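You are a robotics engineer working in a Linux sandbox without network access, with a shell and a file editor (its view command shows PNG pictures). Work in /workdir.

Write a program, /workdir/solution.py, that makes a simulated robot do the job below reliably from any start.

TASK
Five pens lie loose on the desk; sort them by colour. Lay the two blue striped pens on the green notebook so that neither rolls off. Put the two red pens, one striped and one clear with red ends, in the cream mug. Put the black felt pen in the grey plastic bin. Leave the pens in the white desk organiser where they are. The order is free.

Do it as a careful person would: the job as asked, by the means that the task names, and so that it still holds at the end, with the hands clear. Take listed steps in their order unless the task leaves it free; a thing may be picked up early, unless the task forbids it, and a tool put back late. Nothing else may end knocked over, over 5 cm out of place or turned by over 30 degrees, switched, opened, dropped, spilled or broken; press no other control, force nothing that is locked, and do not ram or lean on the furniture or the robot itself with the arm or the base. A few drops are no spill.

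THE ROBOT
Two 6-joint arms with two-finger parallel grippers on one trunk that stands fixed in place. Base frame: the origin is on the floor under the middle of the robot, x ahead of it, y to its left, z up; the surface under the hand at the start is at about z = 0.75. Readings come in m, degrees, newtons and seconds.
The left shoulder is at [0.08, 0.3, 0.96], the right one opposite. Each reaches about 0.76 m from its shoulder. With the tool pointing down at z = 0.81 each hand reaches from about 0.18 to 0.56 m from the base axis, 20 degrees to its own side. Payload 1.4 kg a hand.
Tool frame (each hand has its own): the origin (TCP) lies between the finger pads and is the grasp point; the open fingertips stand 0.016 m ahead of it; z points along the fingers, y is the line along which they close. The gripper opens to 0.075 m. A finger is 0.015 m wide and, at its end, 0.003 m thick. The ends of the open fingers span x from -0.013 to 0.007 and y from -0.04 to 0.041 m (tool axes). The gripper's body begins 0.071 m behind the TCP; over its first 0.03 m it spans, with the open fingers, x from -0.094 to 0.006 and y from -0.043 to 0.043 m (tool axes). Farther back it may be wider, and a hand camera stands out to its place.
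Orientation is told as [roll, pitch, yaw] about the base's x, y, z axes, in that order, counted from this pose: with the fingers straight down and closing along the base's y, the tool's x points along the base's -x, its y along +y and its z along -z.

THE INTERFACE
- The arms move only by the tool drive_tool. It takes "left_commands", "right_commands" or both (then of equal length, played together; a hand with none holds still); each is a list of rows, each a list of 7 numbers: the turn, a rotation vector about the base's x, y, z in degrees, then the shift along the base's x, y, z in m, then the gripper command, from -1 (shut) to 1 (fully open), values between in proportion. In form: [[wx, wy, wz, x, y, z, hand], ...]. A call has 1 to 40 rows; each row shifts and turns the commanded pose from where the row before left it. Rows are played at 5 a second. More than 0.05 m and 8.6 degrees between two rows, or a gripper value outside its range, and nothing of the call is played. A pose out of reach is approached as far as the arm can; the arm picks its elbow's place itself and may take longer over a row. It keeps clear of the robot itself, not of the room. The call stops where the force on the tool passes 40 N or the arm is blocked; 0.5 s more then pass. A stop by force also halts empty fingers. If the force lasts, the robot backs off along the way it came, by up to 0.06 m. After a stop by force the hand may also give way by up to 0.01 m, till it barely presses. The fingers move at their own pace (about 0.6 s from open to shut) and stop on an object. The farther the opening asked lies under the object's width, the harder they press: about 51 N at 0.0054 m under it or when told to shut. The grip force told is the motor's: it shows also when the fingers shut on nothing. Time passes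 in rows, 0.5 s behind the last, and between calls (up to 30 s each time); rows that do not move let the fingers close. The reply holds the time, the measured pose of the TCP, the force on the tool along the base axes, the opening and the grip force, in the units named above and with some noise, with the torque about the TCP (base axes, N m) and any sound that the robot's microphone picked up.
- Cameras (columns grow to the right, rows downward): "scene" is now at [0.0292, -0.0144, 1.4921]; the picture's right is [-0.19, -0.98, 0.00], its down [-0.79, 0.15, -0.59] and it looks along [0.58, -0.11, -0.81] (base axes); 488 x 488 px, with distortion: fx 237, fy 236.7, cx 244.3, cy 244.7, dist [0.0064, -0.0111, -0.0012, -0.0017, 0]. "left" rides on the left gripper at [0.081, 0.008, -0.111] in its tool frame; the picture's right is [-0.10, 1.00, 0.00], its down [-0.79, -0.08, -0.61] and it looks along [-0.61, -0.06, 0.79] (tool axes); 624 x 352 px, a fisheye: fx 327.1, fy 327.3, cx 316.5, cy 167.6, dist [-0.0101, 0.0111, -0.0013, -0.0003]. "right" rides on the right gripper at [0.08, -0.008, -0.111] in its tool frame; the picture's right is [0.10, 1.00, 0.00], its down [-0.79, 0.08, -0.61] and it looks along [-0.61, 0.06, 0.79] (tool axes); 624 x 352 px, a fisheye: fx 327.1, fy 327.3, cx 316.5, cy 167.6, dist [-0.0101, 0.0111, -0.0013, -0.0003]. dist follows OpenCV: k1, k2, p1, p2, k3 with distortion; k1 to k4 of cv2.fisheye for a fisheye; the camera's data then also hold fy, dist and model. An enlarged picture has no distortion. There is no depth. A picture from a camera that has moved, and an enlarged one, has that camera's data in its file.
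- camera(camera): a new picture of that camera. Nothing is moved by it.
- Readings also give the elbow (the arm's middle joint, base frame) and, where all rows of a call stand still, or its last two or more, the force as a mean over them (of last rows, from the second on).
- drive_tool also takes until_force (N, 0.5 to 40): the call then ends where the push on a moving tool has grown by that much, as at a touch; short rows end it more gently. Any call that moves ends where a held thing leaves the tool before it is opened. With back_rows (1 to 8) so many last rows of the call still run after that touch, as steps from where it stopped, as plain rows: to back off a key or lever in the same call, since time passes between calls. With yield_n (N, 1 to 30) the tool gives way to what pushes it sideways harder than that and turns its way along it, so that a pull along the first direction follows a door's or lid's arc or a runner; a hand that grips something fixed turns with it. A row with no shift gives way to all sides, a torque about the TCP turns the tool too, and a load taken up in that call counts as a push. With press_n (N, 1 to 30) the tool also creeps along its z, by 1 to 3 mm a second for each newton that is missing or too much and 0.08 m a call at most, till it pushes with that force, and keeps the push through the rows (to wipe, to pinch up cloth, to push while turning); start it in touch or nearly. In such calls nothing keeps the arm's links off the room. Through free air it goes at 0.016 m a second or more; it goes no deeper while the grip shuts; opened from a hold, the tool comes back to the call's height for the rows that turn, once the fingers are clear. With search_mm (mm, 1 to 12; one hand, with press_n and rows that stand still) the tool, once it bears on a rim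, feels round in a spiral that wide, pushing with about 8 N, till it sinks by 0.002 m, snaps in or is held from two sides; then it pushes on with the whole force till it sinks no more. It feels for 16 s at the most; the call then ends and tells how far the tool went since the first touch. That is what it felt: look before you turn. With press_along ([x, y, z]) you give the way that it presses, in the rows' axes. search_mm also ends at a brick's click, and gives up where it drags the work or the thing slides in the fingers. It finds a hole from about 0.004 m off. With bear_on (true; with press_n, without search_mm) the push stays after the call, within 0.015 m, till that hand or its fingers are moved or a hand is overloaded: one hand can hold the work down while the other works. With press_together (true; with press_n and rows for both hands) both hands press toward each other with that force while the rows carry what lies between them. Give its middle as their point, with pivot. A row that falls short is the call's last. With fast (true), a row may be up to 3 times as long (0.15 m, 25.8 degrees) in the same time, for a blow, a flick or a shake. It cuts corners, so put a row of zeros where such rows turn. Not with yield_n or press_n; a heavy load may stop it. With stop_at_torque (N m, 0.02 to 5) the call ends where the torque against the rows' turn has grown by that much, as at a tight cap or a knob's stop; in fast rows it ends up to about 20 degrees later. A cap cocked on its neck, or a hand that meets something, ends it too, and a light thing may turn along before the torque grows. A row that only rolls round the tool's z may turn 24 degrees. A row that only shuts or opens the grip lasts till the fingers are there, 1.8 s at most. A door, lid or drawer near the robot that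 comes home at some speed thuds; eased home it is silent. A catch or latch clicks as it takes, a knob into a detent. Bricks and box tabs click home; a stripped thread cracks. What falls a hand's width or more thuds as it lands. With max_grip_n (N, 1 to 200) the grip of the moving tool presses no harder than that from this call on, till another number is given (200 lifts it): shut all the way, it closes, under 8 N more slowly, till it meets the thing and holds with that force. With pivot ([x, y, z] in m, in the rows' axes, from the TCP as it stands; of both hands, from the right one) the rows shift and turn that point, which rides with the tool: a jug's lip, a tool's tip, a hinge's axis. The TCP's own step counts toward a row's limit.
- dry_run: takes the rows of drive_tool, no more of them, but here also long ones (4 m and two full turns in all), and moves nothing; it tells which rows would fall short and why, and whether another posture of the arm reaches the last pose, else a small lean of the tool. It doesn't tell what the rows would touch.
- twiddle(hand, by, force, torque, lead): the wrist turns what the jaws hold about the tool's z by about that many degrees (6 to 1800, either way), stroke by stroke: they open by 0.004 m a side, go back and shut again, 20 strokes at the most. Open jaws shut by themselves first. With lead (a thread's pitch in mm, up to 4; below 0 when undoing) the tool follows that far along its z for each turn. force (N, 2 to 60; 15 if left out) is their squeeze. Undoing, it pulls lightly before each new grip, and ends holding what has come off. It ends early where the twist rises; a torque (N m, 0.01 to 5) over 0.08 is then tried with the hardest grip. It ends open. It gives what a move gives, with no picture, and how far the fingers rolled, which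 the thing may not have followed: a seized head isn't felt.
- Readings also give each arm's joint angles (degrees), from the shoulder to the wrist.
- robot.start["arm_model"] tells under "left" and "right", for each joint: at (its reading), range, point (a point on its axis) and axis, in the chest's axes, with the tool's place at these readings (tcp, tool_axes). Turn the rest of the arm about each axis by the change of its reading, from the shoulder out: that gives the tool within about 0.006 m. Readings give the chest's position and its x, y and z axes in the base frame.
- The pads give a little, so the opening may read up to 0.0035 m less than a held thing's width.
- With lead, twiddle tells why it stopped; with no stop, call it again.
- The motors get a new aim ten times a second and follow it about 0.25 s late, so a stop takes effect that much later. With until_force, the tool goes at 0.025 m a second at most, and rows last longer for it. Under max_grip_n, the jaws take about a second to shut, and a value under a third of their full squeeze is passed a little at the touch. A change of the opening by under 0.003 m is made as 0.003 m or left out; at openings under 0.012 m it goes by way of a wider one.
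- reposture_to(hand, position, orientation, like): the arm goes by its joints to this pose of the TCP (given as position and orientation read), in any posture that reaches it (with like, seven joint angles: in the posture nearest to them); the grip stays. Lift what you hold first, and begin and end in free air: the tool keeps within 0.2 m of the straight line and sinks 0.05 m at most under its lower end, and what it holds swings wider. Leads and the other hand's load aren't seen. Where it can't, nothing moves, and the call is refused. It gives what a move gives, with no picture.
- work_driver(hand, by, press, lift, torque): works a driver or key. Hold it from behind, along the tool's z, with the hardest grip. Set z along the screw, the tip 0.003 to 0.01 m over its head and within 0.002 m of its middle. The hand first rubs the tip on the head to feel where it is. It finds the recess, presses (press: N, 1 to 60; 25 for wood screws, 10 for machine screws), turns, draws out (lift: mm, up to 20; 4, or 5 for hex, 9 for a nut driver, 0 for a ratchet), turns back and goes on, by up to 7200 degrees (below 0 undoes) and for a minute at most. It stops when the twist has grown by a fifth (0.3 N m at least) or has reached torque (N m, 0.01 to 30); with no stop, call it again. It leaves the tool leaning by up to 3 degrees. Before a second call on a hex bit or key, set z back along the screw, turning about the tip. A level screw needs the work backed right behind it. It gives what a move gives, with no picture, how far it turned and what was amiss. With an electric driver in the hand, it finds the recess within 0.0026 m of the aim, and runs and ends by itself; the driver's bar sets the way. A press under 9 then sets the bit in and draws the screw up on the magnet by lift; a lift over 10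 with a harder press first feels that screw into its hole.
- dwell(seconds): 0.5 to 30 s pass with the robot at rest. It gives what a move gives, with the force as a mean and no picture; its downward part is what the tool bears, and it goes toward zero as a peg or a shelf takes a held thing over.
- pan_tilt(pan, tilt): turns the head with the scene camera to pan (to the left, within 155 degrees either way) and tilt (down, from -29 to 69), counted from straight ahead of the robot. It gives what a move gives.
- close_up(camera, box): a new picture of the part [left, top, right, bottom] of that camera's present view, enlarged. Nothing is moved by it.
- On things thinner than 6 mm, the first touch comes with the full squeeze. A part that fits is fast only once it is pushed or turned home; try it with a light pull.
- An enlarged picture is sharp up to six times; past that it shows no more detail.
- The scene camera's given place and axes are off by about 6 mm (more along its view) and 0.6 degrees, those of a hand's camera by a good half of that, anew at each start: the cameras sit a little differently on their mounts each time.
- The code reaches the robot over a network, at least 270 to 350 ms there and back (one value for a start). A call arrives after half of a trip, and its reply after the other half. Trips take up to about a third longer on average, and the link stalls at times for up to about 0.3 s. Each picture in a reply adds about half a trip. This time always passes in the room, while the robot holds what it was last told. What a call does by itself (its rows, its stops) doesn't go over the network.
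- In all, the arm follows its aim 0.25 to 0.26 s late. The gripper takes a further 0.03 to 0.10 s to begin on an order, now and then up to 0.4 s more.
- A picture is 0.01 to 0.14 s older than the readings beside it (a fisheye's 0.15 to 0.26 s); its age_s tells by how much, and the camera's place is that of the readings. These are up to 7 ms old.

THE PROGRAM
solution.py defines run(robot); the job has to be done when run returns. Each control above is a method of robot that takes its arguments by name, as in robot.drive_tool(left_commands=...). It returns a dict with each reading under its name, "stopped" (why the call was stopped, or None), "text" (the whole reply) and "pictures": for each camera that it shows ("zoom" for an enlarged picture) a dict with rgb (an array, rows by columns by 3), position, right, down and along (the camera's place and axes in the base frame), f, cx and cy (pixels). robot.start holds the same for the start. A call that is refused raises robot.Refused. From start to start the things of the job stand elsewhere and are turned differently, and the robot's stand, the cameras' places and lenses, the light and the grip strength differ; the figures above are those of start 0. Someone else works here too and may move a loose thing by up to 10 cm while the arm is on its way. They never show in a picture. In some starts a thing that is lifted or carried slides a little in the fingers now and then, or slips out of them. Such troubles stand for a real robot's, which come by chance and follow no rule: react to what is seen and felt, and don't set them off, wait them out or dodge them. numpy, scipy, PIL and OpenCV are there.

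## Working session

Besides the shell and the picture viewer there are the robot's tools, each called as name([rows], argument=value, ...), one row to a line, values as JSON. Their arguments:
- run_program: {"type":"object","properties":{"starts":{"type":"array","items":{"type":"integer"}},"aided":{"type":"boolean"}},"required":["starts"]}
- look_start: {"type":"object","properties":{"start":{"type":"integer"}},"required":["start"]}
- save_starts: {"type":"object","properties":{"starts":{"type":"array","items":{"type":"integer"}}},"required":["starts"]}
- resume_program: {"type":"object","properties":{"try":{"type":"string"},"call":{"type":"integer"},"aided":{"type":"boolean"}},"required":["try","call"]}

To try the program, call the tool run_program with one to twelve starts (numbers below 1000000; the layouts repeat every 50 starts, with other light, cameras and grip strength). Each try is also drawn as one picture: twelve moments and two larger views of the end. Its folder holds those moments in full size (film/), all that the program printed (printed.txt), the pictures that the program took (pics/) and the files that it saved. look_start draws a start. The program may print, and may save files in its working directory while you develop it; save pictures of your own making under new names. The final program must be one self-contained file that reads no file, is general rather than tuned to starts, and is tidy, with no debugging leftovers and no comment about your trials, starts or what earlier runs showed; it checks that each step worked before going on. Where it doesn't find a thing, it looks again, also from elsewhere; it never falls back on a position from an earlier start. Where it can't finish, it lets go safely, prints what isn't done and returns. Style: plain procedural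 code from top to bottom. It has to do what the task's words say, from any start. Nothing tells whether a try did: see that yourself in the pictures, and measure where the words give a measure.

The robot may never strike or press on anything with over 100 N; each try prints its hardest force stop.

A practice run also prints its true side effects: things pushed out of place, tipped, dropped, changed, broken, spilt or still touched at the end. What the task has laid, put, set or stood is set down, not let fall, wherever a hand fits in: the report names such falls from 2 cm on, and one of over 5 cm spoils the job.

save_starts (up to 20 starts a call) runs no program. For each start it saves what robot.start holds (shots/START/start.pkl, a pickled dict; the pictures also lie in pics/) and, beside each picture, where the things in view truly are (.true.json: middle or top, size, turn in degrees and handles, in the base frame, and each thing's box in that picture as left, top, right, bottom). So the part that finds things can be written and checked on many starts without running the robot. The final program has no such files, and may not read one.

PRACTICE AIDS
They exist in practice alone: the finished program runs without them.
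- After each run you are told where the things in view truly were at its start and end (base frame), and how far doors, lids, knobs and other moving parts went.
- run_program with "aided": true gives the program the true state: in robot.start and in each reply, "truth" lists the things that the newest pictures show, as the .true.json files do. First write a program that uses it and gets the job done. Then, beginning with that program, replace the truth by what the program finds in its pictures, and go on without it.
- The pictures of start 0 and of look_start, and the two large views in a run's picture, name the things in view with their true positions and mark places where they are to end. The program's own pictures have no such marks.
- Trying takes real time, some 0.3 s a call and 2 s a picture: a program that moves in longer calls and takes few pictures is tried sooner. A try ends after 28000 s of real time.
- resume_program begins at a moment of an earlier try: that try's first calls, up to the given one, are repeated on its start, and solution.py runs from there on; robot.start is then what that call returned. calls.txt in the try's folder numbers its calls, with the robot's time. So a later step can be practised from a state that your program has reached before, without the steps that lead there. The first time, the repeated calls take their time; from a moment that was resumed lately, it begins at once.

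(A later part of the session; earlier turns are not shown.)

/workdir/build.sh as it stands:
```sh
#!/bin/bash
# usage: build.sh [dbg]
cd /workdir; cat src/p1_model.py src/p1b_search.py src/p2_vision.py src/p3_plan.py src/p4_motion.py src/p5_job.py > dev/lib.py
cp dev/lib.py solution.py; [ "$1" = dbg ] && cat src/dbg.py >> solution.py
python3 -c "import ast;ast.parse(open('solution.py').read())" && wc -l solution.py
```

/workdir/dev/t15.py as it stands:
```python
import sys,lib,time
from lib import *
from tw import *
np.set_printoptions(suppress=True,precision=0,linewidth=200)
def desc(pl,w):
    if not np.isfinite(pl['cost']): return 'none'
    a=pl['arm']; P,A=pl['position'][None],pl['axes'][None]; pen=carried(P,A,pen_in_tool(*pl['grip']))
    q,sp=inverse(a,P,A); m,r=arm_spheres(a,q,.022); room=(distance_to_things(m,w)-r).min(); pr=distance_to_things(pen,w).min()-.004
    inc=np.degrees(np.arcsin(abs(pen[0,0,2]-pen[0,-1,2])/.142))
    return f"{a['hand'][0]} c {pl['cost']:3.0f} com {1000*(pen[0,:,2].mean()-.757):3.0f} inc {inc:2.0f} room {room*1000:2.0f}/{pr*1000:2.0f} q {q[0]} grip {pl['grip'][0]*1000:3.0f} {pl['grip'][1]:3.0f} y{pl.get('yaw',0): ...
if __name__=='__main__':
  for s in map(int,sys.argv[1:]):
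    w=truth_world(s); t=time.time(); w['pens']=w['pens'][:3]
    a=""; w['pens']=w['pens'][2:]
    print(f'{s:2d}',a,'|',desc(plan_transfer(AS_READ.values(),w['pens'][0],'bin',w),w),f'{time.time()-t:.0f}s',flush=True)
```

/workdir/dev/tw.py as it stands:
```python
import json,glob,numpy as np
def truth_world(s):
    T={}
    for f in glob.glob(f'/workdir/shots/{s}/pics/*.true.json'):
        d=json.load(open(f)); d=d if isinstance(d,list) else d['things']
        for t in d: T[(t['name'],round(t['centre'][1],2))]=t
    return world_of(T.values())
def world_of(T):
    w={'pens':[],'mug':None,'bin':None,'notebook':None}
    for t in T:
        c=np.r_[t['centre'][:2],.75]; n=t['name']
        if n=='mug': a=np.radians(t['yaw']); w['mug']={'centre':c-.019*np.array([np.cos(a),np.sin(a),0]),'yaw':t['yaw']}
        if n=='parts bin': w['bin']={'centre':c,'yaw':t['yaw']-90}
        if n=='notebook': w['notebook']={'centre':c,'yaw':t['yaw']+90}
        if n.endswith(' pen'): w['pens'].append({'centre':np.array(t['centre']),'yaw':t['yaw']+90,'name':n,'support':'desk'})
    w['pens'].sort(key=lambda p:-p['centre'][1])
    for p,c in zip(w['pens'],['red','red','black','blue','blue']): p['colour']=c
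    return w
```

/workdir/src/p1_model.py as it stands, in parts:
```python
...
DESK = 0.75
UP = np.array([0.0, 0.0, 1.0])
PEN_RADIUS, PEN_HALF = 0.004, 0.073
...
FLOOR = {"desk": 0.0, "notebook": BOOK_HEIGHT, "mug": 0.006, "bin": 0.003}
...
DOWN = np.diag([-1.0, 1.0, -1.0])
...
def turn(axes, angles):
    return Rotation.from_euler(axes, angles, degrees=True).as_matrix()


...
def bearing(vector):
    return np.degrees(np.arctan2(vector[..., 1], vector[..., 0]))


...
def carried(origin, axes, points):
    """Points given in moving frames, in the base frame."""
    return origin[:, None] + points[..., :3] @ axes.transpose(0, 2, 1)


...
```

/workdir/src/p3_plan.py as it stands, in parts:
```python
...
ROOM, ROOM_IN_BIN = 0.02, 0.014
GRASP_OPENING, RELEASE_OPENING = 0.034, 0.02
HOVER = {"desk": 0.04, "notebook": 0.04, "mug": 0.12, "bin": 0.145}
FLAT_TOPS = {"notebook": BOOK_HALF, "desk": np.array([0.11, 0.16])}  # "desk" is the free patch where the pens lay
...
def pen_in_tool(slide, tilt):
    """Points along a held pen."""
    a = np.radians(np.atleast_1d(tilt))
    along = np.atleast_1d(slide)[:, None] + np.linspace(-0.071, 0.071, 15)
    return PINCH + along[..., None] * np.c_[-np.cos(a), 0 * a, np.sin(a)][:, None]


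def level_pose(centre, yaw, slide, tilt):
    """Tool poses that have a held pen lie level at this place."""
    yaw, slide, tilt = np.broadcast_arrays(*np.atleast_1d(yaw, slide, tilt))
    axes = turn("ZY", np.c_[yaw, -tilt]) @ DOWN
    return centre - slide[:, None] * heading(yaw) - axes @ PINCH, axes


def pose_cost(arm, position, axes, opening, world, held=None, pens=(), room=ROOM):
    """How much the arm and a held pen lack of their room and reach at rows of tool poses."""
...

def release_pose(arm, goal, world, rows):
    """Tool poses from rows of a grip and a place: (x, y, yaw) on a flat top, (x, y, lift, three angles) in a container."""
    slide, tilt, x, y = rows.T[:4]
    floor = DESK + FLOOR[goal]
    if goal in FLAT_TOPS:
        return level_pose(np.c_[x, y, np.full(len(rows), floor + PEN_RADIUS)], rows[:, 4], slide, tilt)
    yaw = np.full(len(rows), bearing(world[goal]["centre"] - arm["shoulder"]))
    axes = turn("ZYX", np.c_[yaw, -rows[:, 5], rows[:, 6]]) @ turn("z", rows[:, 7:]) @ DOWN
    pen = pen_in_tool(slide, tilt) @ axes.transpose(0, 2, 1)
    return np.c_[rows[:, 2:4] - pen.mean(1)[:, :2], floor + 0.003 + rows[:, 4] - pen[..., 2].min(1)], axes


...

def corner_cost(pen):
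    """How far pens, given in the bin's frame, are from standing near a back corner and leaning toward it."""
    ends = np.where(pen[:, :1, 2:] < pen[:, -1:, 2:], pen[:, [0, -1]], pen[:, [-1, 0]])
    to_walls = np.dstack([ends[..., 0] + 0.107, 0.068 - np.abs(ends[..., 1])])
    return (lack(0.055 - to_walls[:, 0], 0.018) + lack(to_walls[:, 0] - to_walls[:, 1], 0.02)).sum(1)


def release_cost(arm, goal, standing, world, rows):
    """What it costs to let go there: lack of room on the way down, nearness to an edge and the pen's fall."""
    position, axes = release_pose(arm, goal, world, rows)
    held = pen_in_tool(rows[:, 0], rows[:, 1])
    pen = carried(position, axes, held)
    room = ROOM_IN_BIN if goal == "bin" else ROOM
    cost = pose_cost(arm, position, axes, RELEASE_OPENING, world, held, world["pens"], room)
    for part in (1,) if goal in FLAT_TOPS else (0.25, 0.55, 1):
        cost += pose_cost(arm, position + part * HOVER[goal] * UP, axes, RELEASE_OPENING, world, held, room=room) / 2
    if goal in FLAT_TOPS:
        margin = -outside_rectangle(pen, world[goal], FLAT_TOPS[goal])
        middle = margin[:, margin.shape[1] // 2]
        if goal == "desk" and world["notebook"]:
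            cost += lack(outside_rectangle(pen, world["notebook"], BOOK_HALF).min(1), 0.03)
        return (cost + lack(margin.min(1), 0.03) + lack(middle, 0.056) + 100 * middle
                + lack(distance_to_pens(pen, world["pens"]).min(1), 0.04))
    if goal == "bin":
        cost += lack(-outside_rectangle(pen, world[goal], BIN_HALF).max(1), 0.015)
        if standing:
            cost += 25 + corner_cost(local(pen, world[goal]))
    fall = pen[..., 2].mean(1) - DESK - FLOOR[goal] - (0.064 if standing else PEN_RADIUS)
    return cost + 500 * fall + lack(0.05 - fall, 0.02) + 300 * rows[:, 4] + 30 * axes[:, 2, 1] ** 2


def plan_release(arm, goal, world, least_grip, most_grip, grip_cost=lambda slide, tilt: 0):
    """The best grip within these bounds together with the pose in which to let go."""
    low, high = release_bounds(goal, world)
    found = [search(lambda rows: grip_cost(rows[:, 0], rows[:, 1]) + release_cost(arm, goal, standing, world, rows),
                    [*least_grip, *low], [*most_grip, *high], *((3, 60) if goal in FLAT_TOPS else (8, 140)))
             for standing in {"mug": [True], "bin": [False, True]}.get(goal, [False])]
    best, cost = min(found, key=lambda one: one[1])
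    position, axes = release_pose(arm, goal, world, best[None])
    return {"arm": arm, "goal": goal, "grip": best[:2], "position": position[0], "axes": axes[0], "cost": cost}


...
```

```bash
cd /workdir && python3 - <<'E'
p='src/p3_plan.py'; s=open(p).read()
a=s.index('def release_pose'); b=s.index('def corner_cost')
s=s[:a]+'''def release_way(arm, goal, world, rows):
    """The tool poses on the way down to where a pen is let go. A row holds the grip and the pen's x and y; then its
    yaw on a flat top, or, in a container, its height, three angles of the hand and the hand's extra lean higher up."""
    slide, tilt, x, y = rows.T[:4]
    floor = DESK + FLOOR[goal]
    if goal in FLAT_TOPS:
        position, axes = level_pose(np.c_[x, y, np.full(len(rows), floor + PEN_RADIUS)], rows[:, 4], slide, tilt)
        return [(position + 0.04 * UP, axes), (position, axes)]
    height, pitch, sway, roll, lean = rows.T[4:]
    yaw = np.full(len(rows), bearing(world[goal]["centre"] - arm["shoulder"]))
    way = []
    for part in 1, 0.7, 0.45, 0.2, 0:
        axes = turn("ZYX", np.c_[yaw, -pitch - max(part - 0.2, 0) * lean, sway]) @ turn("z", roll[:, None]) @ DOWN
        pen = pen_in_tool(slide, tilt) @ axes.transpose(0, 2, 1)
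        foot = floor + 0.003 + height + part * (HOVER[goal] - height)
        way.append((np.c_[np.c_[x, y] - pen.mean(1)[:, :2], foot - pen[..., 2].min(1)], axes))
    return way


def release_bounds(goal, world):
    x, y, _ = world[goal]["centre"]
    if goal in FLAT_TOPS:
        return [x - 0.08, y - 0.08, -150], [x + 0.08, y + 0.08, 150]
    reach = 0.02 if goal == "mug" else 0.1
    return [x - reach, y - reach, 0, -25, -70, -115, 0], [x + reach, y + reach, 0.03, 100, 70, 115, 35]


'''+s[b:]
a=s.index('    position, axes = release_pose(arm, goal, world, rows)'); b=s.index('    if goal in FLAT_TOPS:\n        margin')
s=s[:a]+'''    *way, (position, axes) = release_way(arm, goal, world, rows)
    held = pen_in_tool(rows[:, 0], rows[:, 1])
    pen = carried(position, axes, held)
    room = ROOM_IN_BIN if goal == "bin" else ROOM
    cost = (pose_cost(arm, position, axes, RELEASE_OPENING, world, held, world["pens"], room)
            + sum(pose_cost(arm, *pose, RELEASE_OPENING, world, held, room=room) for pose in way) / 2)
'''+s[b:]
s=s.replace("+ 30 * axes[:, 2, 1] ** 2","+ rows[:, 8] / 20 + 30 * axes[:, 2, 1] ** 2")
s=s.replace('''    position, axes = release_pose(arm, goal, world, best[None])
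    return {"arm": arm, "goal": goal, "grip": best[:2], "position": position[0], "axes": axes[0], "cost": cost}''','''    way = [(position[0], axes[0]) for position, axes in release_way(arm, goal, world, best[None])]
    return {"arm": arm, "goal": goal, "grip": best[:2], "way": way, "cost": cost}''')
s=s.replace('HOVER = {"desk": 0.04, "notebook": 0.04, "mug": 0.12, "bin": 0.145}','HOVER = {"mug": 0.12, "bin": 0.145}')
open(p,'w').write(s)
E
bash build.sh; cd dev; sed -i "s/P,A=pl\['position'\]\[None\],pl\['axes'\]\[None\]/P,A=(x[None] for x in pl['way'][-1])/" t15.py
(OMP_NUM_THREADS=1 python3 t15.py 3 4 7 8 9 11 > o1.txt & OMP_NUM_THREADS=1 python3 t15.py  12 13 14 15 19 0 > o2.txt; wait); cat o1.txt o2.txt
```

```text
1028 solution.py
 3  | r c   6 com   1 inc  2 room 14/20 q [ 21.  79.  34.  24.   0. -10.] grip -50  41 y  0 29s
 4  | l c  11 com  14 inc 12 room 13/21 q [-30.  70.  38.  54.   1.   7.] grip  45  30 y  0 34s
 7  | r c  18 com  26 inc 22 room 14/20 q [23. 79. 34.  8. 12.  9.] grip -50  37 y  0 27s
 8  | r c   2 com  -1 inc  0 room 14/20 q [25. 77. 35. 37. 21. 40.] grip  17  37 y  0 27s
 9  | l c   3 com  -1 inc  0 room 14/20 q [-27.  76.  35.  42. -23. -56.] grip  23  33 y  0 28s
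11  | r c   1 com  -1 inc  0 room 17/20 q [26. 76. 35. 36. -3. -5.] grip  16  32 y  0 28s
12  | l c  51 com  90 inc 79 room 13/19 q [-17.  64.  73. -48. -61. -10.] grip -50   1 y  0 30s
13  | r c  15 com  18 inc 15 room 13/34 q [ 27.  70.  38.  47.  -6. -36.] grip  49  39 y  0 41s
14  | r c   3 com  -1 inc  0 room 14/20 q [21. 76. 35. 39. 17. 46.] grip  18  33 y  0 28s
15  | r c   5 com  -1 inc  0 room 14/20 q [ 22.  77.  36.  28.  -3. -18.] grip -49  38 y  0 27s
19  | r c   2 com  -1 inc  0 room 16/20 q [ 30.  77.  35.  35. -13. -21.] grip  16  35 y  0 28s
 0  | r c   1 com  -1 inc  0 room 18/20 q [ 24.  73.  40.  39.  -7. -14.] grip  12  29 y  0 28s
```

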